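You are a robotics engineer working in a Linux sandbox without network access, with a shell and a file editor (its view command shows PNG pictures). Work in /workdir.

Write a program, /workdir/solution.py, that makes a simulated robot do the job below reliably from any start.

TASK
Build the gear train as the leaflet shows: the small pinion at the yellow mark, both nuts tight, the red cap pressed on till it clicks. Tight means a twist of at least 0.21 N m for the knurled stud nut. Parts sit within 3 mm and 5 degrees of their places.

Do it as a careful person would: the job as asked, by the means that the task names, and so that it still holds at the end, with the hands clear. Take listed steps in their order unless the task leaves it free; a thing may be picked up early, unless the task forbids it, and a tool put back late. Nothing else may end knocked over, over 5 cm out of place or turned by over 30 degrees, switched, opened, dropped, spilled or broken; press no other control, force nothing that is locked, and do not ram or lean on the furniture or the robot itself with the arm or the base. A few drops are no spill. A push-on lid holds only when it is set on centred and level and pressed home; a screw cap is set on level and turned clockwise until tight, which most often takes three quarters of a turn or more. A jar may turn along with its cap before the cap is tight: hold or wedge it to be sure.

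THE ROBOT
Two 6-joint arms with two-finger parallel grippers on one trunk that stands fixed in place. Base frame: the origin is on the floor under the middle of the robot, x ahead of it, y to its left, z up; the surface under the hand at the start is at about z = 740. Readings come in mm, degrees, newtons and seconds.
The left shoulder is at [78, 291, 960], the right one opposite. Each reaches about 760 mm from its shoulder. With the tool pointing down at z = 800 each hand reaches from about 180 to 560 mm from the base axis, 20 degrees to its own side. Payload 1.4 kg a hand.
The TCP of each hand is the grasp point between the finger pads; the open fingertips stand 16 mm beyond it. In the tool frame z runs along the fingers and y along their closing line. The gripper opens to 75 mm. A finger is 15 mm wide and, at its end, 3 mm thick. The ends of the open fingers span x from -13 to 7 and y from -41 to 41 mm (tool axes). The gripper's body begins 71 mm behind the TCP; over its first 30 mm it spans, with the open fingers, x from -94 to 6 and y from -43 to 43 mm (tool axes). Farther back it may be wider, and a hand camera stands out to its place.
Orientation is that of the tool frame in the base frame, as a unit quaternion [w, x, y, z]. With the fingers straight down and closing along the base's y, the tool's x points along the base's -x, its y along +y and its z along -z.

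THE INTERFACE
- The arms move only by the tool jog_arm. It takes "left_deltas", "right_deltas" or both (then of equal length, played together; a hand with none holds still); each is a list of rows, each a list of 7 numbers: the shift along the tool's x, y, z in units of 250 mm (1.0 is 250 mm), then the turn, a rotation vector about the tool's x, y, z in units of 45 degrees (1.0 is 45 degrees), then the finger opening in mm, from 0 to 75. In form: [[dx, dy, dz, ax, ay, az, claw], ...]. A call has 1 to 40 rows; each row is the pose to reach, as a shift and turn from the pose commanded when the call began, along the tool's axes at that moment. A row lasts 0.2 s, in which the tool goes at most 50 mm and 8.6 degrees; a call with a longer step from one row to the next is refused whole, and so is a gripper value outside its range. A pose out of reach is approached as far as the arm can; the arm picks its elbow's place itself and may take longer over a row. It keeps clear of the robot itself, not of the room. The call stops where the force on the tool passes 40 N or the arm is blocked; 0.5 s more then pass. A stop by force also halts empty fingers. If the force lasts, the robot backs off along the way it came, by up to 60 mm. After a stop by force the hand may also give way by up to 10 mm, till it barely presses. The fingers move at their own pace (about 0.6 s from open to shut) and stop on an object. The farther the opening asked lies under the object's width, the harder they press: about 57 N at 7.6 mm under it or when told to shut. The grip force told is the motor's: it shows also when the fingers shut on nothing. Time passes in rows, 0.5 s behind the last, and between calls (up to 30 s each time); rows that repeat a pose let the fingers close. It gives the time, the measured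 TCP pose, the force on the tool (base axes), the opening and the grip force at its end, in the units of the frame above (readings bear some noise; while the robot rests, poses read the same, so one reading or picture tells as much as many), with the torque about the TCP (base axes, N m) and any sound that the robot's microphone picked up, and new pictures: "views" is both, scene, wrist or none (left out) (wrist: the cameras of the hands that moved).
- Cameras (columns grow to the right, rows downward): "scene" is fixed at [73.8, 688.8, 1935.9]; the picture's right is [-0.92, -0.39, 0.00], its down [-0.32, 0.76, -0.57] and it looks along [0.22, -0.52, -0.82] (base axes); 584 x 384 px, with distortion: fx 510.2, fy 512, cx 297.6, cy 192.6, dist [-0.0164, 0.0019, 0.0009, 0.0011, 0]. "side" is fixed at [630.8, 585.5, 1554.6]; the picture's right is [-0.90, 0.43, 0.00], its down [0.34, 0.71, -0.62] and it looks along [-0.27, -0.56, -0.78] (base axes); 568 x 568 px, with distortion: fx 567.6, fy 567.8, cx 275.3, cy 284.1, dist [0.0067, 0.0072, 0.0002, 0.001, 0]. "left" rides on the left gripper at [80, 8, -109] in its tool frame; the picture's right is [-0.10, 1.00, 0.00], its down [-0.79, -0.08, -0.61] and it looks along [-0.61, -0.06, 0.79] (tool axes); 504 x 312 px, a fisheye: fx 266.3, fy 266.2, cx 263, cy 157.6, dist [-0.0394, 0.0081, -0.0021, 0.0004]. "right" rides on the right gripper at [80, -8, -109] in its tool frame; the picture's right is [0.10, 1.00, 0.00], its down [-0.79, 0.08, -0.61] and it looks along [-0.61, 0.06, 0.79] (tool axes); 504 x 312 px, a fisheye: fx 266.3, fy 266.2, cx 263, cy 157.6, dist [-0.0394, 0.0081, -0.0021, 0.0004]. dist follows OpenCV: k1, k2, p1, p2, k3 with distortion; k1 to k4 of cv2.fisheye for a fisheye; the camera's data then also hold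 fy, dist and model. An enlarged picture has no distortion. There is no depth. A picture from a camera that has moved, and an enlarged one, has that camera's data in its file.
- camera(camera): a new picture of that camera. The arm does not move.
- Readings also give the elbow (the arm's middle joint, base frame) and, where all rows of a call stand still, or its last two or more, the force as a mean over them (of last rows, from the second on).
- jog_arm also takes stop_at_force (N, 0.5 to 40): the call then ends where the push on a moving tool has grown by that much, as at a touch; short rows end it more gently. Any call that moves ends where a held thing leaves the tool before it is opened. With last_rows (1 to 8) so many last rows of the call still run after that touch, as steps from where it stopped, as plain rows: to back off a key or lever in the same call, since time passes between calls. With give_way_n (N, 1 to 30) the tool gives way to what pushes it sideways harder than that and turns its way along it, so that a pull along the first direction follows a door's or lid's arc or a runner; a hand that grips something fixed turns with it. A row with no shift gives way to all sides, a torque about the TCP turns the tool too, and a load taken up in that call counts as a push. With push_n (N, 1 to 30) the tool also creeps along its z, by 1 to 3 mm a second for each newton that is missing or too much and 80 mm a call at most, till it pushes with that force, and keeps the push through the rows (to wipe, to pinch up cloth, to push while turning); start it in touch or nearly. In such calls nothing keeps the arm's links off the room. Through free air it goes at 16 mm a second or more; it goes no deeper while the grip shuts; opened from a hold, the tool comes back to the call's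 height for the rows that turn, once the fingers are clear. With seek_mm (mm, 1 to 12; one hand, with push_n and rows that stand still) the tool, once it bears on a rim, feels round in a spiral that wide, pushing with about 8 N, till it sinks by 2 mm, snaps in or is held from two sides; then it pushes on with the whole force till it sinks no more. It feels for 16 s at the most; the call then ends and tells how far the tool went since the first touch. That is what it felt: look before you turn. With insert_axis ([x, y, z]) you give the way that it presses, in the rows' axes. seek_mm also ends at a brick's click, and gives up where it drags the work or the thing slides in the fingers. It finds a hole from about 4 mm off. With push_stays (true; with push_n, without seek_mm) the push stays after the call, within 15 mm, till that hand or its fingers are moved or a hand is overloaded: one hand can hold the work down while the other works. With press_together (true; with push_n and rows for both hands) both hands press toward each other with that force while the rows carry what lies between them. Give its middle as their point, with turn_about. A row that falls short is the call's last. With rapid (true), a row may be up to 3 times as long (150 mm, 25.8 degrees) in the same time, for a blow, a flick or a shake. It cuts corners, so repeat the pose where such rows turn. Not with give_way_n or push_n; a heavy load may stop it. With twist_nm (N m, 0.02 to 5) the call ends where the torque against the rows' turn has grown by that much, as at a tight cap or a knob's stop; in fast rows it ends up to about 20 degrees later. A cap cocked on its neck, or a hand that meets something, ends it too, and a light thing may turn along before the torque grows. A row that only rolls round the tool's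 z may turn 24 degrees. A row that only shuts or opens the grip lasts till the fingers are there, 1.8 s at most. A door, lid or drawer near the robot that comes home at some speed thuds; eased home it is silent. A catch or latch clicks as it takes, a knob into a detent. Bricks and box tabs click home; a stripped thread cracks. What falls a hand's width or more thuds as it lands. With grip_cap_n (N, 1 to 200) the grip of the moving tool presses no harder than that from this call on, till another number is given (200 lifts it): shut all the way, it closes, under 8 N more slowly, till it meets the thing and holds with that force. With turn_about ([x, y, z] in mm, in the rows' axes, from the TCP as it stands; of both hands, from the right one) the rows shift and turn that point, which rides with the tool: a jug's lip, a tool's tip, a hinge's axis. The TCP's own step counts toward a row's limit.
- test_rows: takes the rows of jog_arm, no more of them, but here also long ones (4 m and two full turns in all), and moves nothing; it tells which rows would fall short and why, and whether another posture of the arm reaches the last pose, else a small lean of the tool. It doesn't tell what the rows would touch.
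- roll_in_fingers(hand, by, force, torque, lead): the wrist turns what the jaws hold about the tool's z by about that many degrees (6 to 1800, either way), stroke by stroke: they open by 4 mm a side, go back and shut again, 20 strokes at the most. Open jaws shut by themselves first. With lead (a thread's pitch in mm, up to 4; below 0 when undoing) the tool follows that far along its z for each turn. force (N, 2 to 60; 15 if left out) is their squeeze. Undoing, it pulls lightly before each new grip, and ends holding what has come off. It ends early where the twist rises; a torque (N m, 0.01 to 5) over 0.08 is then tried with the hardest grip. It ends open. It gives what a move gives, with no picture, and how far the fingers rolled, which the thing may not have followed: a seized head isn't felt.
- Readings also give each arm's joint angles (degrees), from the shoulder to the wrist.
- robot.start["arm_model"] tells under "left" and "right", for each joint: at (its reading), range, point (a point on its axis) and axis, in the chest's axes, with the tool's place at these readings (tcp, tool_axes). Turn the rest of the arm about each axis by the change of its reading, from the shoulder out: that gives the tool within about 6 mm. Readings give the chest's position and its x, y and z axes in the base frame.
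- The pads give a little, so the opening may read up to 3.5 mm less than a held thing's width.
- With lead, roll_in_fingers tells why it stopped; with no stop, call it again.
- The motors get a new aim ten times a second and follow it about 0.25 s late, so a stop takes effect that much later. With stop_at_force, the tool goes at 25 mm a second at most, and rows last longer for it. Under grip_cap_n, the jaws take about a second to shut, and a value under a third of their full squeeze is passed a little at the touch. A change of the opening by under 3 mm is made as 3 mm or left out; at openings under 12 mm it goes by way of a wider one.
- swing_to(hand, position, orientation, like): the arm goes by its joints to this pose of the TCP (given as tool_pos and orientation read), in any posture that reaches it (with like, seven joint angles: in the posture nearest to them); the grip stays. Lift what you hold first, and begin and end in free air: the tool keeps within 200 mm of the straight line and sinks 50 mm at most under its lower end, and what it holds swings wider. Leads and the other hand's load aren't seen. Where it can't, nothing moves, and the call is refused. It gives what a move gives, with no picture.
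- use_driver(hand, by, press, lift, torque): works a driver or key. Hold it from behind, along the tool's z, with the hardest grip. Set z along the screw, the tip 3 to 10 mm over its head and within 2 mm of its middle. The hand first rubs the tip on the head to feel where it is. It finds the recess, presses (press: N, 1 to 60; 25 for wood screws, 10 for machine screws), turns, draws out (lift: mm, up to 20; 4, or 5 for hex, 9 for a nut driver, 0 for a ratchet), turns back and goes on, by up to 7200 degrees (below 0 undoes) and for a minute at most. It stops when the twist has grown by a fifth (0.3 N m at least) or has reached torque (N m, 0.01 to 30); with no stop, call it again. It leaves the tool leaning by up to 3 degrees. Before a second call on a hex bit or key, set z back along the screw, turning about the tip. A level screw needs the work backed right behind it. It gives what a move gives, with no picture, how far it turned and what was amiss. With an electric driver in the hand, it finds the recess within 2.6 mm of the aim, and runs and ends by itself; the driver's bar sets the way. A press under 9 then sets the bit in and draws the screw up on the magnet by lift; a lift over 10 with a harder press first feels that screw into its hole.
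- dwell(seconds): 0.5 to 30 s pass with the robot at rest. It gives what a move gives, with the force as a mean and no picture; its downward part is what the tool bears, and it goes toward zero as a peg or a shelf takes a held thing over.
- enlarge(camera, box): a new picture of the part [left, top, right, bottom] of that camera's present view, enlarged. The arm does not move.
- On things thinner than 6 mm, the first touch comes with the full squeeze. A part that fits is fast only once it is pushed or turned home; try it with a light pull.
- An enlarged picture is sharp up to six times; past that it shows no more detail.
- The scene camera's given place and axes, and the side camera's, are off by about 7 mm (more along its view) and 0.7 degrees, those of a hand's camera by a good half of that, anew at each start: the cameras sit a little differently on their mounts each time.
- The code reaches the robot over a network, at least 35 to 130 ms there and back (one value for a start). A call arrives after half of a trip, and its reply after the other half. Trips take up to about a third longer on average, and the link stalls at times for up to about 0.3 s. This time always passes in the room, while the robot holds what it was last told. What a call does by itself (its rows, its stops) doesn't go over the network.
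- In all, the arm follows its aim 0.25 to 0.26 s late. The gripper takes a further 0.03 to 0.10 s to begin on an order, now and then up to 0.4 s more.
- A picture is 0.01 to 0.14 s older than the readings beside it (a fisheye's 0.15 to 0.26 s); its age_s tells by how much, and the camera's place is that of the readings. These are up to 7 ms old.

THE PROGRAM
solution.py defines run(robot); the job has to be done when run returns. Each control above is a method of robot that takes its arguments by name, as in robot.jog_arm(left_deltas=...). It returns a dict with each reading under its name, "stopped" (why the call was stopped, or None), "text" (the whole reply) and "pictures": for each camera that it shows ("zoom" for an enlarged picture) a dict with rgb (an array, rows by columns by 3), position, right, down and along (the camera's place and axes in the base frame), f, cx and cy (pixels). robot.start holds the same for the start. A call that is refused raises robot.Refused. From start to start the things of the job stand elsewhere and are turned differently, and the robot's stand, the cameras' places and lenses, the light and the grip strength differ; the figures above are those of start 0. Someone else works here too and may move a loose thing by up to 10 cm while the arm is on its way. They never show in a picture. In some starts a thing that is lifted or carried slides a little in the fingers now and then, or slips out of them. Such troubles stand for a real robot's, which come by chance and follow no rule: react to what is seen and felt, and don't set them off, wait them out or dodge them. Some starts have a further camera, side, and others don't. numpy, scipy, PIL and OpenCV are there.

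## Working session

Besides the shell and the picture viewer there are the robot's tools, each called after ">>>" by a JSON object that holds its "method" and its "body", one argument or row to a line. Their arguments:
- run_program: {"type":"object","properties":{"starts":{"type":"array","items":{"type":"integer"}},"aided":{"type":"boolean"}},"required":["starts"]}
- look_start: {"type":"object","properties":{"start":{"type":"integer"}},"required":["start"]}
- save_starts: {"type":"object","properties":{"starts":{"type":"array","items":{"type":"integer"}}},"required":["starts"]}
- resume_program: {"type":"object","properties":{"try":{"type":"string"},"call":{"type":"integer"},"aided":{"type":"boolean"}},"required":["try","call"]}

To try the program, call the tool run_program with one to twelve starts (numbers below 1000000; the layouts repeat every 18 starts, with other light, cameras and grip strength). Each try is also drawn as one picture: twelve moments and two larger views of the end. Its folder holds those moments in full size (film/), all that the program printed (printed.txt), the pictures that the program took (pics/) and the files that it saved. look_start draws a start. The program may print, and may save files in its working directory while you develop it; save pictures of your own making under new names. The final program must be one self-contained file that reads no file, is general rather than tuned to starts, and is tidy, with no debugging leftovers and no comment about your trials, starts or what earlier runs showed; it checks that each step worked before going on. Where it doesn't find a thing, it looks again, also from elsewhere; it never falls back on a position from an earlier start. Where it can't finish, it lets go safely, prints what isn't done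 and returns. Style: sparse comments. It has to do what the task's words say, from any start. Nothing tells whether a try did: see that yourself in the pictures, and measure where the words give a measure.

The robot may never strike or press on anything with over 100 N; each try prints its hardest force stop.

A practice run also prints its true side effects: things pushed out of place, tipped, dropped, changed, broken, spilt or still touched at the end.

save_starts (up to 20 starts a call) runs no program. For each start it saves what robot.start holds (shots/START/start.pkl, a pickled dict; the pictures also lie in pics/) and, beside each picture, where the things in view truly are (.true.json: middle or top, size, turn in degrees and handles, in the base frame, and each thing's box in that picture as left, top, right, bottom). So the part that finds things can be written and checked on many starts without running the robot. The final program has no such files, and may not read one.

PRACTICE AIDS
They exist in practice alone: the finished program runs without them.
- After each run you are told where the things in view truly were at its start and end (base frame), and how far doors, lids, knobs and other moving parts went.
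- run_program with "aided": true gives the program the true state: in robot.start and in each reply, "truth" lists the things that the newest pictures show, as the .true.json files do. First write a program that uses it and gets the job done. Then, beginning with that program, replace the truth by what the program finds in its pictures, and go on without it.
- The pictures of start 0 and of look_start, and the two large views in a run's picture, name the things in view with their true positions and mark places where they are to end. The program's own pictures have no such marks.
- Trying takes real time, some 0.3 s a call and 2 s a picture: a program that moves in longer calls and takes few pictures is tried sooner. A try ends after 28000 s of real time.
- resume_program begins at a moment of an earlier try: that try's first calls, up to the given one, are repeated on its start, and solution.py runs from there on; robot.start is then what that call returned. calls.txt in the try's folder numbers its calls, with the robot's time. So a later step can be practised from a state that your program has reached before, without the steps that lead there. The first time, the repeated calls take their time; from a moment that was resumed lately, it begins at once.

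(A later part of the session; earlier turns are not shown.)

```bash
cd /workdir; cat src/e_find.py src/f_arm.py
```

```text
# ---------------------------------------------------------------- finding parts

def round_spots(view, level=TABLE + 22, scale=1.4):
    """Pixels at which level circles of a bore's size show, best first."""
    corners = view.on_level(np.array([[0, 0], [0, 1], [1, 0], [1, 1]]) * view.size, level)[:, :2]
    low, high = np.maximum(corners.min(0), [130, -600]), np.minimum(corners.max(0), [790, 600])
    if (high - low < 30).any():
        return []
    x, y = np.meshgrid(*(np.arange(a, b, 1 / scale) for a, b in zip(low, high)))
    pixels = view.project(np.dstack([x, y, x * 0 + level]))
    flat = np.log(view.sample(pixels, 0.5 * view.pixels_per_mm([*(low + high) / 2, level]) / scale))
    gx, gy = (cv2.Sobel(flat, cv2.CV_32F, 1 - k, k) / 8 for k in (0, 1))
    xx, xy, yy = (gx * gx).sum(2), (gx * gy).sum(2), (gy * gy).sum(2)
    damp = view.shows(pixels) / (xx + yy + 0.04 ** 2)
    a, b = ((xx - yy) * damp).astype(np.float32), (2 * xy * damp).astype(np.float32)
    u, v = np.meshgrid(*[np.arange(-16, 17) / scale] * 2)
    angle, score = 2 * np.arctan2(v, u), 0
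    for radius in (5.6, 8.4):
        band = np.exp(-0.5 * ((np.hypot(u, v) - radius) / 0.7) ** 2)
        score = np.maximum(score, sum(cv2.filter2D(m, -1, band * f(angle) / band.sum()) for m, f in ((a, np.cos), (b, np.sin))))
    peaks = (score > 0.2) & (score >= cv2.dilate(score, np.ones((9, 9))))
    return pixels[peaks][np.argsort(-score[peaks])][:45]


def turns(shape, yaw=0.0):
    return yaw + (np.arange(4) / 4 * shape.pitch if shape.pitch else np.zeros(1))


def tint(view, shape, T):
    """Brightness, redness and blueness of a part's top against what is around it, and the surround's own blueness."""
    a = np.linspace(0, 2 * np.pi, 24, endpoint=False)
    circle = np.c_[np.cos(a), np.sin(a), 0 * a]
    if isinstance(shape, Bar):
        top, around = circle * [44, 10, 0] + UP * 10, circle * [95, 45, 0]
    else:
        top = circle * (shape.outer[-1, 0] + shape.bore[-1, 0]) / 2 + UP * shape.height
        around = circle * (shape.radius + 22) + UP * shape.height / 2
    own, rest = (np.median(np.log(view.sample(view.project(apply(T, P))[None], 0.7)[0]) @ [[0, 1, 0], [1, -1, -1], [0, 0, 1]], 0)
                 for P in (top, around))
    return np.r_[own - rest, rest[2], rest[1]]


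def parts_in(view, hiders, kinds):
    """Upright parts in a picture, as (score, kind, pose)."""
    spots, found = round_spots(view), []
    for kind in kinds:
        shape = SHAPES[kind]
        places = [view.on_level(s, TABLE + shape.height) - UP * shape.height for s in spots]
        for p in places:
            if kind == "tie bar":
                mates = [m for m in places if abs(norm(m - p) - 52) < 4]
                poses = [frame(c, rot(2, heading(m - p) + a * DEG)) for m in mates for c in (p, m) for a in (-1.5, 0, 1.5)]
            else:
                poses = [frame(p, rot(2, a)) for a in turns(shape)]
            if poses:
                score, T, shift = sweep(view, shape, poses, 3, hiders)
                if score > 0.07:
                    found.append((score, kind, slide(view, T, shift, UP, UP * shape.height * 0.7)))
    return sorted(found, key=lambda f: -f[0])


def green_patch(view):
    """Middle, heading of the long side, and area of the largest green patch, taken to lie at the plate's height."""
    smooth = cv2.GaussianBlur(view.light, (0, 0), 1.5)
    redness = np.log(smooth[..., 0] / smooth[..., 1])
    green = (redness < min(np.percentile(redness, 70) - 0.24, 0.03)) & (smooth[..., 1] > 1.06 * smooth[..., 2])
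    count, labels = cv2.connectedComponents(cv2.morphologyEx(green.astype(np.uint8), cv2.MORPH_OPEN, np.ones((5, 5))))
    best = None
    for k in range(1, count):
        points = view.on_level(np.argwhere(labels == k)[::5, ::-1], Plate.level)[:, :2].astype(np.float32)
        area = 5 * (view.pixels_per_mm(np.c_[points, np.full(len(points), Plate.level)]) ** -2).sum()
        if len(points) > 100 and (best is None or area > best[2]):
            middle, (w, h), angle = cv2.minAreaRect(points)
            best = np.array([*middle, Plate.level]), (angle + 90 * (h > w)) * DEG, area
    return best


def fit_plate(views, guess, fitted, hiders, tool, doubt):
    """The plate's pose in pictures from one spot; doubt is how far, in mm, the guess may be off."""
    sigma = [2, 2, 2.5] + [max(doubt, 4)] * 3
    reaches = [r for r in (40, 28, 18, 12, 8, 5, 3) if r <= doubt]
    rough = Fit(views[:1], Plate(fitted, False), guess, sigma, reaches, hiders, tool)
    return Fit(views, Plate(fitted), rough.pose, sigma, [2, 1.2, 0.7], hiders, tool, guess)


def fit_fingers(picture, mount, opening):
    """The camera's true place in the tool frame, and how well the fingers' outline bore it out."""
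    view, fingers = View(picture, mount), Fingers(opening)
    _, T, shift = sweep(view, fingers, [frame(mount[:3, 2] * d) for d in np.arange(-18, 19, 1.5)], 16, grain=0.6)
    fit = Fit([view], fingers, slide(view, T, shift, mount[:3, 2]), [0.4] * 3 + [5] * 3, [2, 1, 0.5, 0.3], (), mount, frame())
    return inv(fit.pose) @ mount, fit.support


# ---------------------------------------------------------------- one arm

class Setback(Exception):
    """A step went wrong in a way that calls for a fresh look."""


# Fine moves end with each joint turning this way, so that friction and backlash always act alike.
APPROACH = np.array([1, 1, 1, -1, 1, 1])
FRICTION = np.array([0.23, 0.65, 0.25, 0.2, 0.35, 0.3]) * DEG
RUN_UP = np.array([1.2, 2.2, 1.8, 1.8, 1.2, 1.8]) * DEG
STIFFNESS = np.array([80, 80, 80, 10, 10, 10])
CRUISE = TABLE + 150


def camera_axes(picture):
    U, _, V = np.linalg.svd(np.c_[picture["right"], picture["down"], picture["along"]])
    return U @ V


class Arm:
    def __init__(self, robot, name):
        self.robot, self.name, self.side = robot, name, 1 if name == "left" else -1
        self.calibration = Calibration(self.side)
        self.note(robot.start)
        self.command, self.exact, self.claw = self.reading, False, 75.0
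        self.lag, self.load = APPROACH * FRICTION, 0.0
        self.lens = robot.start["pictures"][name]
        self.mount = inv(self.reading) @ frame(self.lens["position"], camera_axes(self.lens))

    def note(self, reply):
        attitude = Rotation.from_quat(np.roll(reply[self.name + "_orientation"], -1)).as_matrix()
        self.reading = frame(reply[self.name + "_tool_pos"], attitude)
        self.q = inverse(self.side, self.reading)
        self.opening, self.torque = reply[self.name + "_grip_width"], reply[self.name + "_torque"][2]
        self.force = np.array(reply[self.name + "_ft_force"])
        self.reply = reply

    @property
    def pose(self):
        return self.calibration.true_pose(self.q)

    @property
    def fingers(self):
        return Fingers(self.opening), self.pose

    def rows(self, poses, claws):
        steps = [twist(inv(self.command) @ T) for T in poses]
        return [[*map(float, s[3:] / 250), *map(float, s[:3] / (45 * DEG)), float(c)] for s, c in zip(steps, claws)]

    def follow(self, path, claws=None, **options):
        """Plays joint angles row by row."""
        poses = [forward(self.side, q) for q in path]
        claws = [self.claw] * len(poses) if claws is None else claws
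        for k in range(0, len(poses), 40):
            rows = self.rows(poses[k:k + 40], claws[k:k + 40])
            try:
                self.note(self.robot.jog_arm(**{self.name + "_deltas": rows}, **options))
            except self.robot.Refused as refusal:
                raise Setback(str(refusal))
            self.command, self.claw = poses[k:k + 40][-1], claws[k:k + 40][-1]
            log_move(self, options)  # DEV
            short = re.findall(r"short by ([\d.]+) mm and ([\d.]+) deg", self.reply["text"])
            self.exact &= not short
            if self.reply["stopped"] or any(float(v) > 4 for v in sum(short, ())):
                self.command, self.exact = self.reading, False
                raise Setback(self.reply["stopped"] or "a pose was out of reach")

    def pace(self, path, speed=1.0):
        """Rows along a joint path that begin and end softly."""
        poses = [forward(self.side, q) for q in path]
        steps = np.array([twist(inv(a) @ b) for a, b in zip(poses, poses[1:])])
        cost = np.r_[0, np.cumsum(np.maximum(norm(steps[:, 3:]) / 28, norm(steps[:, :3]) / (5 * DEG)) + 1e-6)]
        t = np.linspace(0, 1, int(np.ceil(cost[-1] / speed + 0.8 * np.sqrt(cost[-1]))) + 1)[1:]
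        return list(np.array([np.interp(t * t * (3 - 2 * t) * cost[-1], cost, j) for j in np.array(path).T]).T)

    def ramp(self, start, goal, speed):
        """Rows from one set of joint angles to another, along a straight line where the arm can."""
        A, B = forward(self.side, start), forward(self.side, goal)
        fine = np.linspace(0, 1, 25)
        path = start + fine[:, None] * (goal - start)
        lined = np.array([inverse(self.side, frame(blend(A, B, s)[:3, 3], forward(self.side, q)[:3, :3]))
                          for s, q in zip(fine, path)])
        straight = all(joint_margin(q) > -3 * DEG for q in lined) and np.abs(np.diff(lined, axis=0)).max() < 20 * DEG
        return self.pace(lined if straight else path, speed)

    def route(self, waypoints, speed=1.0):
        path = [inverse(self.side, self.command)]
        for q in waypoints:
            path += self.ramp(path[-1], q, speed)
        return path[1:]

    def reaches(self, T, margin=0.0):
        return joint_margin(self.calibration.joints(T)) > margin

    def aim(self, T, push=(0, 0, 0)):
        """The joint angles to command so that the hand bears its load at the true pose T and exerts a force there."""
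        if not self.reaches(T, -2 * DEG):
            raise Setback("a pose is out of reach")
        q = self.calibration.joints(T)
        levers = [(forward(self.side, q + e) - forward(self.side, q))[:3, 3] for e in np.eye(6) * 1e-3]
        return q + self.lag + np.array(levers) @ (push + UP * self.load) / STIFFNESS

    def go(self, *poses, speed=1.0):
        self.follow(self.route([self.aim(T) for T in poses], speed))

    def overhead(self, T):
        """The way up from T to cruising height, drawn in toward the shoulder where the reach runs out."""
        if T[2, 3] > CRUISE - 5:
            return []
        line = [raised(T, h) for h in np.arange(CRUISE - T[2, 3], 0, -10)]
        inward = unit((shoulder(self.side) - T[:3, 3]) * [1, 1, 0])
        drawn_in = [] if self.reaches(line[0], 2 * DEG) else [moved(line[0], inward * d) for d in range(10, 80, 10)]
        return [V for poses in (line, drawn_in) for V in [V for V in poses if self.reaches(V, 2 * DEG)][:1]]

    def way_to(self, T):
        here = self.pose
        return [] if norm((T - here)[:2, 3]) < 20 else self.overhead(here) + self.overhead(raised(T, 20))[::-1]

    def settle(self, T, gain=0.5):
        """Comes to rest at T from a little above, and learns how far the joints trail their command there."""
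        goal = self.aim(T)
        path = self.route([self.aim(V) for V in self.way_to(T)] + [goal - APPROACH * RUN_UP])
        self.follow(path + [goal - APPROACH * RUN_UP * s for s in (1, 0.8, 0.6, 0.42, 0.27, 0.15, 0.06, 0, 0)])
        self.lag = self.lag + gain * np.clip(self.calibration.joints(T) - self.q, -DEG, DEG)

    def step(self, poses, pushes=None, claws=None, **options):
        """Goes through true poses, one in each row."""
        pushes = np.zeros((len(poses), 3)) if pushes is None else pushes
        self.follow([self.aim(T, push) for T, push in zip(poses, pushes)], claws, **options)

    def grip(self, claw, force=None):
        options = {"grip_cap_n": force} if force else {}
        self.follow([inverse(self.side, self.command)] * 3, [claw] * 3, **options)

    def resync(self):
        """After a stop the commanded pose is only roughly known; this pins it down again, in free air."""
        if not self.exact:
            x, y, z, w = Rotation.from_matrix(self.command[:3, :3]).as_quat()
            try:
                self.note(self.robot.swing_to(hand=self.name, position=self.command[:3, 3].tolist(),
                                              orientation=[w, x, y, z], like=list(self.reply[self.name + "_joint angles"])))
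                self.exact = not self.reply["stopped"]
                log_move(self, "resync")  # DEV
            except self.robot.Refused:
                pass

    def picture(self, a, b, half):
        """A square picture round the ray (a, b, 1) of the camera."""
        def pixel(a, b):
            r = np.hypot(a, b) + 1e-9
            angle = np.arctan(r)
            scale = angle * np.polyval([*self.lens["dist"][::-1], 1], angle ** 2) / r
            return self.lens["f"] * a * scale + self.lens["cx"], self.lens["fy"] * b * scale + self.lens["cy"]

        height, width = self.lens["rgb"].shape[:2]
        (u0, v0), (u1, v1) = pixel(a - half, b), pixel(a + half, b)
        v, u0 = np.clip((v0 + v1) / 2, 8, height - 8), np.clip(u0, 0, width - 60)
        box = [u0, v - 8, np.clip(u1, u0 + 60, width), v + 8]
        reply = self.robot.enlarge(camera=self.name, box=[int(round(c)) for c in box])
        log_picture(self, reply)  # DEV
        return reply["pictures"]["zoom"]

    def view(self, point, radius):
        camera = self.pose @ self.mount
        x, y, z = apply(inv(camera), point)
        z = max(z, 40)
        return View(self.picture(x / z, y / z, np.clip(radius / z, 0.17, 1.0)), camera)
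```

```bash
cd /workdir; cat src/g_plan.py src/h_bench.py src/i_planner.py
```

```text
# ---------------------------------------------------------------- planning

class Kind:
    """How a kind of part is held: its width there, how far above its foot the fingers end, and its weight."""

    def __init__(self, name, width, clear, weight):
        self.name, self.shape, self.width, self.clear, self.weight = name, SHAPES[name], width, clear, weight

    def gap(self, extra):
        return min(self.width + extra, 75.0)


KINDS = {k.name: k for k in (
    Kind("bush", 16, 20, 0.5), Kind("pinion", 35, 2.5, 0.5), Kind("short spacer", 25, 2.5, 0.3),
    Kind("long spacer", 25, 8, 0.5), Kind("double gear", 35, 16, 3.9), Kind("brass gear", 30, 14.5, 3.8),
    Kind("tie bar", 28, 3, 2.7), Kind("nut", 28, 6, 0.6), Kind("cap", 19, 4, 0.1))}
PAD_TIP = np.array([1.5, 0, 16])
Plan = namedtuple("Plan", "cost arm pick place", defaults=[np.inf, None, None, None])


def cheapest(plans):
    return min(plans, key=lambda plan: plan.cost, default=Plan())


def grasp(kind, yaw, tilt, along=0.0):
    """The tool's pose in the frame of a part; a tilt of over 50 degrees is for a part that has fallen over."""
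    R = tool_axes(yaw, tilt)
    height = kind.clear + 5.6 * abs(np.sin(tilt)) if abs(tilt) < 100 * DEG else kind.shape.height - 7
    return frame(np.array([along, 0, height]) - R @ (PAD_TIP - UP * 4 * (abs(tilt) > 51 * DEG)), R)


def resting(shape, R, spot):
    """The pose in which a part, turned by R, has its middle over the spot and its lowest point on that level."""
    return frame(np.r_[spot[:2] - R[:2, 2] * shape.height / 2, spot[2] - (shape.skin @ R[2]).min()], R)


def backed(T, distance):
    """T drawn back upward, within the plane of the finger pads."""
    return moved(T, unit(UP - T[2, 1] * T[:3, 1]) * distance)


def hand_points(side, opening):
    """Points on the skin of fingers, gripper body and camera, in the tool frame."""
    points = []
    for z, x, thick in ((16, -5, 3), (4, -15, 5), (-11, -25, 8), (-25, -35, 13), (-45, -55, 22), (-62, -75, 26)):
        points += [(a, s * (opening / 2 + t), z) for a in np.linspace(7, x, 2 if z > 0 else 4) for t in (0, thick) for s in (-1, 1)]
    points += [(x, y, z) for x in np.linspace(-94, 8, 6) for y in np.linspace(-50, 50, 7) for z in (-71, -105)]
    points += [(80 + x, 8 * side + y, -109 + z) for x in (-16, 0, 18) for y in (-15, 0, 15) for z in (-18, 14)]
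    points += [(x, y, -112) for x in (20, 35, 50) for y in (-12, 12)]
    return np.array(points, float)


def block(T, half, radius, top):
    """An obstacle standing on the table: a rounded rectangle up to the height top."""
    return [*T[:2, 3], heading(T[:, 0]), *half, radius, top]


def blocks_of(kind, T):
    shape, z = kind.shape, T[2, 3]
    top = apply(T, shape.skin)[:, 2].max()
    if isinstance(shape, Bar):
        return [block(T @ frame(UP * 5), (58, 4), 10, top)]
    if lean(T) > 10 * DEG:
        return [block(T @ frame(UP * shape.height / 2), (0, 0), np.hypot(shape.radius + 2, shape.height / 2), top)]
    margin = 4.8 if shape.pitch else 0.2
    wide = shape.outer[shape.outer[:, 0] >= shape.radius - 0.1, 1].max()
    return [block(T, (0, 0), shape.radius + margin, z + wide), block(T, (0, 0), kind.width / 2, top)]


PLATFORM = block(frame(), (165, 480), 0, 865)


def gaps(P, blocks):
    """How far each point lies beside, and how far above, each block."""
    x, y, yaw, hx, hy, radius, top = np.array(blocks, float).T
    dx, dy, c, s = P[:, :1] - x, P[:, 1:2] - y, np.cos(yaw), np.sin(yaw)
    aside = np.hypot(np.maximum(np.abs(c * dx + s * dy) - hx, 0), np.maximum(np.abs(c * dy - s * dx) - hy, 0)) - radius
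    return aside, P[:, 2:] - top


def clearance(P, blocks):
    return np.maximum(*gaps(P, blocks)).min()


def headroom(P, blocks, near):
    """How far the points are above the table and all blocks near them."""
    aside, above = gaps(P, blocks)
    return min(above[aside < near].min(initial=np.inf), P[:, 2].min() - TABLE)


def pose_cost(arm, T, skin, blocks, need=2.5, rise=55.0):
    """How awkward it is to come straight down to T by rise; infinite where it can't be done."""
    q = arm.calibration.joints(T)
    if joint_margin(q) < 5 * DEG:
        return np.inf
    margin = min(joint_margin(q), joint_margin(arm.calibration.joints(backed(T, rise))) + 2 * DEG)
    P = apply(T, skin)
    room = min(clearance(P, blocks), P[skin[:, 2] < -20, 2].min() - TABLE - 5)
    if margin < 5 * DEG or room < need:
        return np.inf
    return (q[0] ** 4 + (q[5] / 1.2) ** 2 + (q[4] / 0.6) ** 2
            + 3 * max(0, 1 - margin / (14 * DEG)) ** 2 + 4 * max(0, 1 - room / 15) ** 2)


def bearing(arm, p):
    return heading(p[:3] - shoulder(arm.side))


def viewpoint(arm, spot, distance, blocks, yaw=0.0, least_slant=10):
    """A tool pose from which the camera sees the spot clear of the fingers."""
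    skin = hand_points(arm.side, 75)
    for far in (1.0, 1.15, 1.3, 1.5):
        for slant in range(least_slant, 50, 5):
            R = tool_axes(bearing(arm, spot) + yaw, (slant - 7) * DEG)
            T = frame(spot - R @ (arm.mount[:3, 3] + far * distance * unit(arm.mount[:3, :3] @ [0, -0.58, 1])), R)
            if T[2, 3] > CRUISE - 10 and np.isfinite(pose_cost(arm, T, skin, blocks, 15, 20)):
                return T
    return None


# ---------------------------------------------------------------- what lies on the table

STEPS = [("bush", 1, 0), ("bush", 0, 0), ("bush", -1, 0), ("pinion", 1, 4), ("short spacer", -1, 4),
         ("double gear", 0, 4), ("long spacer", 1, 16), ("brass gear", -1, 17), ("tie bar", 0, 42),
         ("nut", 1, 52), ("nut", -1, 52), ("cap", 0, 52)]
GREY, DARK = ((-0.7, 9), (-9, -0.03), (0.06, 9)), ((-9, -0.1), (-9, 0.01), (0.02, 9))
TINTS = {"bush": ((-9, 9), (0.0, 0.4), (-9, 0.1)), "pinion": GREY, "double gear": GREY, "nut": GREY,
         "short spacer": DARK, "long spacer": DARK, "brass gear": ((-0.5, 9), (-0.15, 0.07), (-9, 0.04)),
         "tie bar": ((-0.5, 9), (0.06, 0.6), (-9, 0.04)), "cap": ((-9, 9), (0.35, 9), (-9, 9))}


def looks_like(view, name, T):
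    colour = tint(view, SHAPES[name], T)
    return all(low < c < high for c, (low, high) in zip(colour, TINTS[name]))


def best_turn(views, fit, sigma, hiders, about):
    """The double gear's two wheels repeat only every 90 degrees; this tries the turns in between."""
    tries = (Fit(views, fit.shape, fit.pose @ frame(R=rot(2, k * 10 * DEG)), sigma, [0.8, 0.5], hiders, about) for k in range(9))
    return max(tries, key=lambda f: f.support)


def fit_standing(view, name, guess, hiders, reach):
    """Fits an upright part near a guess; gives the sweep's score and the fit."""
    shape = SHAPES[name]
    spins = [a * DEG + f for a in range(-6, 7, 2) for f in (0, np.pi)] if name == "tie bar" else turns(shape)
    score, T, shift = sweep(view, shape, [spun(raised(guess, dz), a) for a in spins for dz in (-3, 0, 3)], reach, hiders)
    T = slide(view, T, shift, UP, UP * shape.height * 0.7)
    sigma = [0.7, 0.7, 10 if shape.period else 0.01, 20, 20, 2.5]
    prior = frame([*T[:2, 3], guess[2, 3]], T[:3, :3])
    fit = Fit([view], shape, T, sigma, [2, 1.2, 0.8, 0.5][name != "tie bar":], hiders, prior=prior)
    return score, best_turn([view], fit, sigma, hiders, frame(fit.pose[:3, 3])) if name == "double gear" else fit


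class Part:
    lost = False

    def __init__(self, name, pose, score=0.0):
        self.name, self.kind, self.shape, self.pose, self.score = name, KINDS[name], SHAPES[name], pose, score

    @property
    def place(self):
        return self.pose[:3, 3]

    @property
    def upright(self):
        return lean(self.pose) < 8 * DEG

    def covers(self, other):
        x, y, _ = apply(inv(self.pose), other.place)
        if isinstance(self.shape, Bar):
            return np.hypot(max(abs(x) - 54, 0), y) < 22
        return np.hypot(x, y) < self.shape.radius + 10


class Bench:
    """The two arms and all that they have seen. Fitted parts have their poses in the plate's frame."""

    def __init__(self, robot):
        self.arms = [Arm(robot, "left"), Arm(robot, "right")]
        self.plate, self.plate_lost, self.loose, self.fitted = None, False, [], []

    def blocks(self, without=None):
        blocks = [PLATFORM] + [b for p in self.loose if p is not without for b in blocks_of(p.kind, p.pose)]
        if self.plate is not None:
            blocks.append(block(self.plate, Plate.half, 0, Plate.level))
            blocks += [block(self.plate @ frame([0, 52 * k, 0]), (0, 0), 5, Plate.level + top) for k, top in Plate.studs.items()]
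            blocks += [b for p in self.fitted if p is not without for b in blocks_of(p.kind, self.plate @ p.pose)]
        return blocks

    def leaflet(self):
        """The room behind the plate in which the leaflet's slanting stand may be, as steps."""
        front = (330 if self.plate is None else self.plate[0, 3]) + 150
        return [block(frame([front + d + 200, 0, 0]), (200, 450), 0, TABLE + 2 * (d + 30)) for d in range(0, 150, 30)]

    def around(self, part):
        """The things near a loose part that may hide some of it."""
        near = [(p.shape, p.pose) for p in self.loose if p is not part and not p.lost and norm(p.place - part.place) < 100]
        return near + [(Plate(self.fitted), self.plate)] * int(self.over_plate(part.place, 40))

    def over_plate(self, p, margin):
        return (np.abs(apply(inv(self.plate), p)[:2]) < np.add(Plate.half, margin)).all()

    def park(self, arm):
        rest = frame([300, 400 * arm.side, 950], tool_axes(0, 10 * DEG))
        if norm(arm.pose[:3, 3] - rest[:3, 3]) > 30:
            arm.go(*arm.way_to(rest), rest)

    def use(self, arm):
        self.park(self.arms[arm is self.arms[0]])
        arm.resync()

    def look(self, arm, spot, distance, radius, yaw=0.0, slant=10):
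        T = viewpoint(arm, spot, distance, self.blocks() + self.leaflet(), yaw * DEG, slant)
        if T is None:
            return None
        self.use(arm)
        arm.settle(T)
        return arm.view(spot, radius)

    def find_cameras(self):
        for arm in self.arms:
            for k in range(4):
                mount, support = fit_fingers(arm.picture(0, -0.1, 0.4), arm.mount, arm.opening)
                say("fingers", arm.name, support, mount[:3, 3] - arm.mount[:3, 3])  # DEV
                if support > 0.8:
                    arm.mount = mount
                    break
                self.look(arm, np.array([300 + 50 * k, 300 * arm.side, TABLE]), 260, 100)

    def sight_plate(self, arm, view):
        """Fits the plate, wherever it lies in the picture, and adds that to the arm's calibration."""
        patch = green_patch(view)
        if patch is None or patch[2] < 9000:
            return False
        guesses = [frame(patch[0], rot(2, patch[1] + a * DEG)) for a in (-90, 90)]
        fit = max((fit_plate([view], T, self.fitted, [arm.fingers], arm.pose, 18) for T in guesses), key=lambda f: f.support)
        log_fit("plate", fit.pose, support=fit.support)  # DEV
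        say("plate", arm.name, fit.support, fit.count, fit.pose[:3, 3], turn_of(fit.pose) / DEG)  # DEV
        if fit.support < 0.55 or fit.count < 120:
            return False
        arm.calibration.add(arm.q, inv(arm.pose) @ fit.pose, fit.information)
        self.plate = calibrate([a.calibration for a in self.arms], fit.pose)
        return True

    def find_plate(self):
        for x, y, side in ((400, 0, 0), (400, 0, 1), (330, 150, 0), (330, -150, 1), (520, 100, 0), (520, -100, 1)):
            arm = self.arms[side]
            view = self.look(arm, np.array([x, y, Plate.level]), 380, 300)
            patch = view and green_patch(view)
            if patch and patch[2] > 5000:
                view = self.look(arm, patch[0], 320, 170)
                if view and self.sight_plate(arm, view):
                    return
        raise Setback("the green plate was not found")

    def calibrate_arms(self):
        for arm in self.arms:
            for yaw, slant, distance in ((-40, 15, 290), (40, 15, 290), (0, 40, 260), (0, 10, 260),
                                         (-20, 30, 320), (20, 30, 320), (0, 25, 360), (60, 25, 300), (-60, 25, 300)):
                if len(arm.calibration.sightings) < 4 + (arm is self.arms[0]):
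                    view = self.look(arm, self.plate[:3, 3], distance, 160, yaw, slant)
                    view and self.sight_plate(arm, view)
            say("calibrated", arm.name, len(arm.calibration.sightings), arm.calibration.x[:6], self.plate[:2, 3], heading(self.plate[:, 0]) / DEG)  # DEV

    def wanted(self):
        names = [name for name, _, _ in STEPS[len(self.fitted):]]
        return {name: names.count(name) for name in names}

    def spot_parts(self, arm, view, names):
        found = []
        for score, name, T in parts_in(view, [arm.fingers], names):
            part = Part(name, T, score)
            known = any(f.name == name and f.covers(part) for f in found)
            if not known and not self.over_plate(part.place, 5) and looks_like(view, name, T):
                found.append(part)
        return found

    def sort_out(self, found):
        """Keeps the best sighting at each place, large parts first, and no more of a kind than are wanted."""
        kept, wanted = [], self.wanted()
        for part in sorted(found, key=lambda p: -p.score - 0.1 * (p.shape.radius > 30 and p.score > 0.135)):
            if part.score > 0.11 and wanted.get(part.name) and not any(p.covers(part) or part.covers(p) for p in kept):
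                kept.append(part)
                wanted[part.name] -= 1
        self.loose = kept
        return not any(wanted.values())

    def survey(self, shift=0.0):
        found = []
        rows = np.linspace(260, self.plate[0, 3] + 170, 3)
        for arm in self.arms[::-1]:
            for x, y in [(x, 120) for x in rows] + [(x, 370) for x in rows[::-1]]:
                view = self.look(arm, np.array([x + shift, (y + shift) * arm.side, TABLE]), 290, 190)
                if view:
                    found += self.spot_parts(arm, view, self.wanted())
        complete = self.sort_out(found)
        log_survey(self, found)  # DEV
        return complete

    def find_again(self, part):
        """Looks for a part that is no longer where it was, first round that place and then everywhere."""
        others = [p for p in self.loose if p is not part]
        arm = self.arms[int(part.place[1] < 0)]
        self.loose = others
        for shift in ((0, 0), (0, 90), (0, -90)):
            view = self.look(arm, np.array([*(part.place[:2] + shift), TABLE]), 260, 170)
            found = self.spot_parts(arm, view, [part.name]) if view else []
            found = [f for f in found if f.score > 0.14 and not any(p.covers(f) for p in others)]
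            if found:
                say("found again", part.name, found[0].score, found[0].place - part.place)  # DEV
                self.loose.append(found[0])
                return
        self.survey()


# ---------------------------------------------------------------- choosing how to take and place parts

STROKE = 40 * DEG


class Planner(Bench):
    def rise(self, part, T):
        """How far the hand has to rise from holding a part at the pose T till that is clear of the studs."""
        over_plate = self.over_plate(T[:3, 3], part.shape.radius)
        return max(Plate.level + 86 - T[2, 3], 30) if over_plate else 55

    def holds(self, part, tilts, askew=(0,)):
        """For each arm and tilt, and each place on the bar, the easiest way to take the part; cheapest first."""
        blocks, X, plans = self.blocks(part), part.pose, []
        if part.name == "tie bar":
            groups = [(np.radians(list(askew)) + yaw, along) for yaw in (0, np.pi) for along in (0, -26, 26)]
        elif 50 * DEG < lean(X) < 150 * DEG:
            groups = [([heading(X[2]) + yaw], 0) for yaw in (0, np.pi)]
        else:
            groups = [(np.arange(11.25, 361, 22.5 if part.shape.pitch else 11.25) * DEG, 0)]
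        for arm, tilt, (yaws, along) in product(self.arms, tilts, groups):
            skin = hand_points(arm.side, part.kind.gap(22 + max(askew) / 2))
            extra = min(abs(tilt - 15) / 6, 7) + abs(along) / 8
            plans.append(cheapest(Plan(pose_cost(arm, T, skin, blocks, rise=self.rise(part, X)) + extra, arm, T)
                                  for T in (X @ grasp(part.kind, yaw, tilt * DEG, along) for yaw in yaws)))
        return sorted((p for p in plans if p.cost < np.inf), key=lambda p: p.cost)

    def placing(self, part, hold, goals, spins=(0,)):
        """The hold's plan, completed with the easiest of the goal poses."""
        blocks, skin, held = self.blocks(part), hand_points(hold.arm.side, part.kind.gap(12)), inv(hold.pick) @ part.pose

        def cost(goal):
            return np.mean([pose_cost(hold.arm, spun(goal, a) @ inv(held), skin, blocks, rise=self.rise(part, goal))
                            for a in spins])

        return cheapest(hold._replace(cost=hold.cost + 1.5 * cost(goal), place=goal @ inv(held)) for goal in goals)

    def plan(self, part, seat):
        """The easiest way to carry a part straight to its seat on the plate."""
        best, goal = Plan(), self.plate @ seat
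        for hold in self.holds(part, range(-20 * (part.name == "tie bar"), 50, 5)) if lean(part.pose) < 50 * DEG else ():
            if hold.cost < best.cost:
                goals = [goal] if part.name == "tie bar" else [spun(goal, a) for a in np.arange(0, 360, 11.25) * DEG]
                best = cheapest([best, self.placing(part, hold, goals, (-STROKE, STROKE) if part.name == "nut" else (0,))])
        return best

    def free_spots(self, part):
        """Places on the bare table, those near the part and within easy reach first."""
        blocks, size = self.blocks(part), max(part.shape.radius, part.shape.height / 2)
        places = [np.array([x, y, TABLE]) for x in np.arange(240, min(self.plate[0, 3] + 130, 540) - size, 30)
                  for y in range(-450, 451, 30)]
        places = [p for p in places if clearance(p[None] - UP * 100, blocks) > size + 24]
        return sorted(places, key=lambda p: norm(p - part.place)
                      + 2 * abs(min(norm((p - shoulder(s))[:2]) for s in (-1, 1)) - 370))

    def setting_down(self, part, hold, spot, leans):
        """Plans to set the part down at a spot, leaning by one of the angles about the closing line."""
        held = inv(hold.pick) @ part.pose
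        tilt = np.arctan2(-held[0, 2], -held[2, 2])
        yaws = bearing(hold.arm, spot) + np.arange(-90, 91, 15 if part.name == "tie bar" else 45) * DEG
        tilts = [wrap(tilt - np.sign(tilt) * a * DEG) for a in leans]
        goals = [resting(part.shape, tool_axes(yaw, t) @ held[:3, :3], spot) for yaw in yaws for t in tilts if abs(t) < 55 * DEG]
        return [self.placing(part, hold, [goal]) for goal in goals]

    def staging(self, part, seat):
        """A plan to put an upright part down where it can be taken as its seat requires."""
        origin, plans, tilts = part.pose, [], range(-20, 55, 5)
        holds = next(filter(None, (self.holds(part, tilts, {-a, a}) for a in (0, 25, 35, 45, 55))), [])
        holds = [h for arm in self.arms for h in [h for h in holds if h.arm is arm][:4]]
        for spot in self.free_spots(part)[:60:3]:
            options = [p for hold in holds for p in self.setting_down(part, hold, spot, [0]) if p.cost < np.inf]
            for option in sorted(options, key=lambda p: p.cost)[:12 if part.name == "tie bar" else 1]:
                part.pose = option.place @ inv(option.pick) @ origin
                plans.append(option._replace(cost=option.cost + 2 * self.plan(part, seat).cost))
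                part.pose = origin
            if sum(p.cost < np.inf for p in plans) >= 5:
                break
        return cheapest(plans)
```

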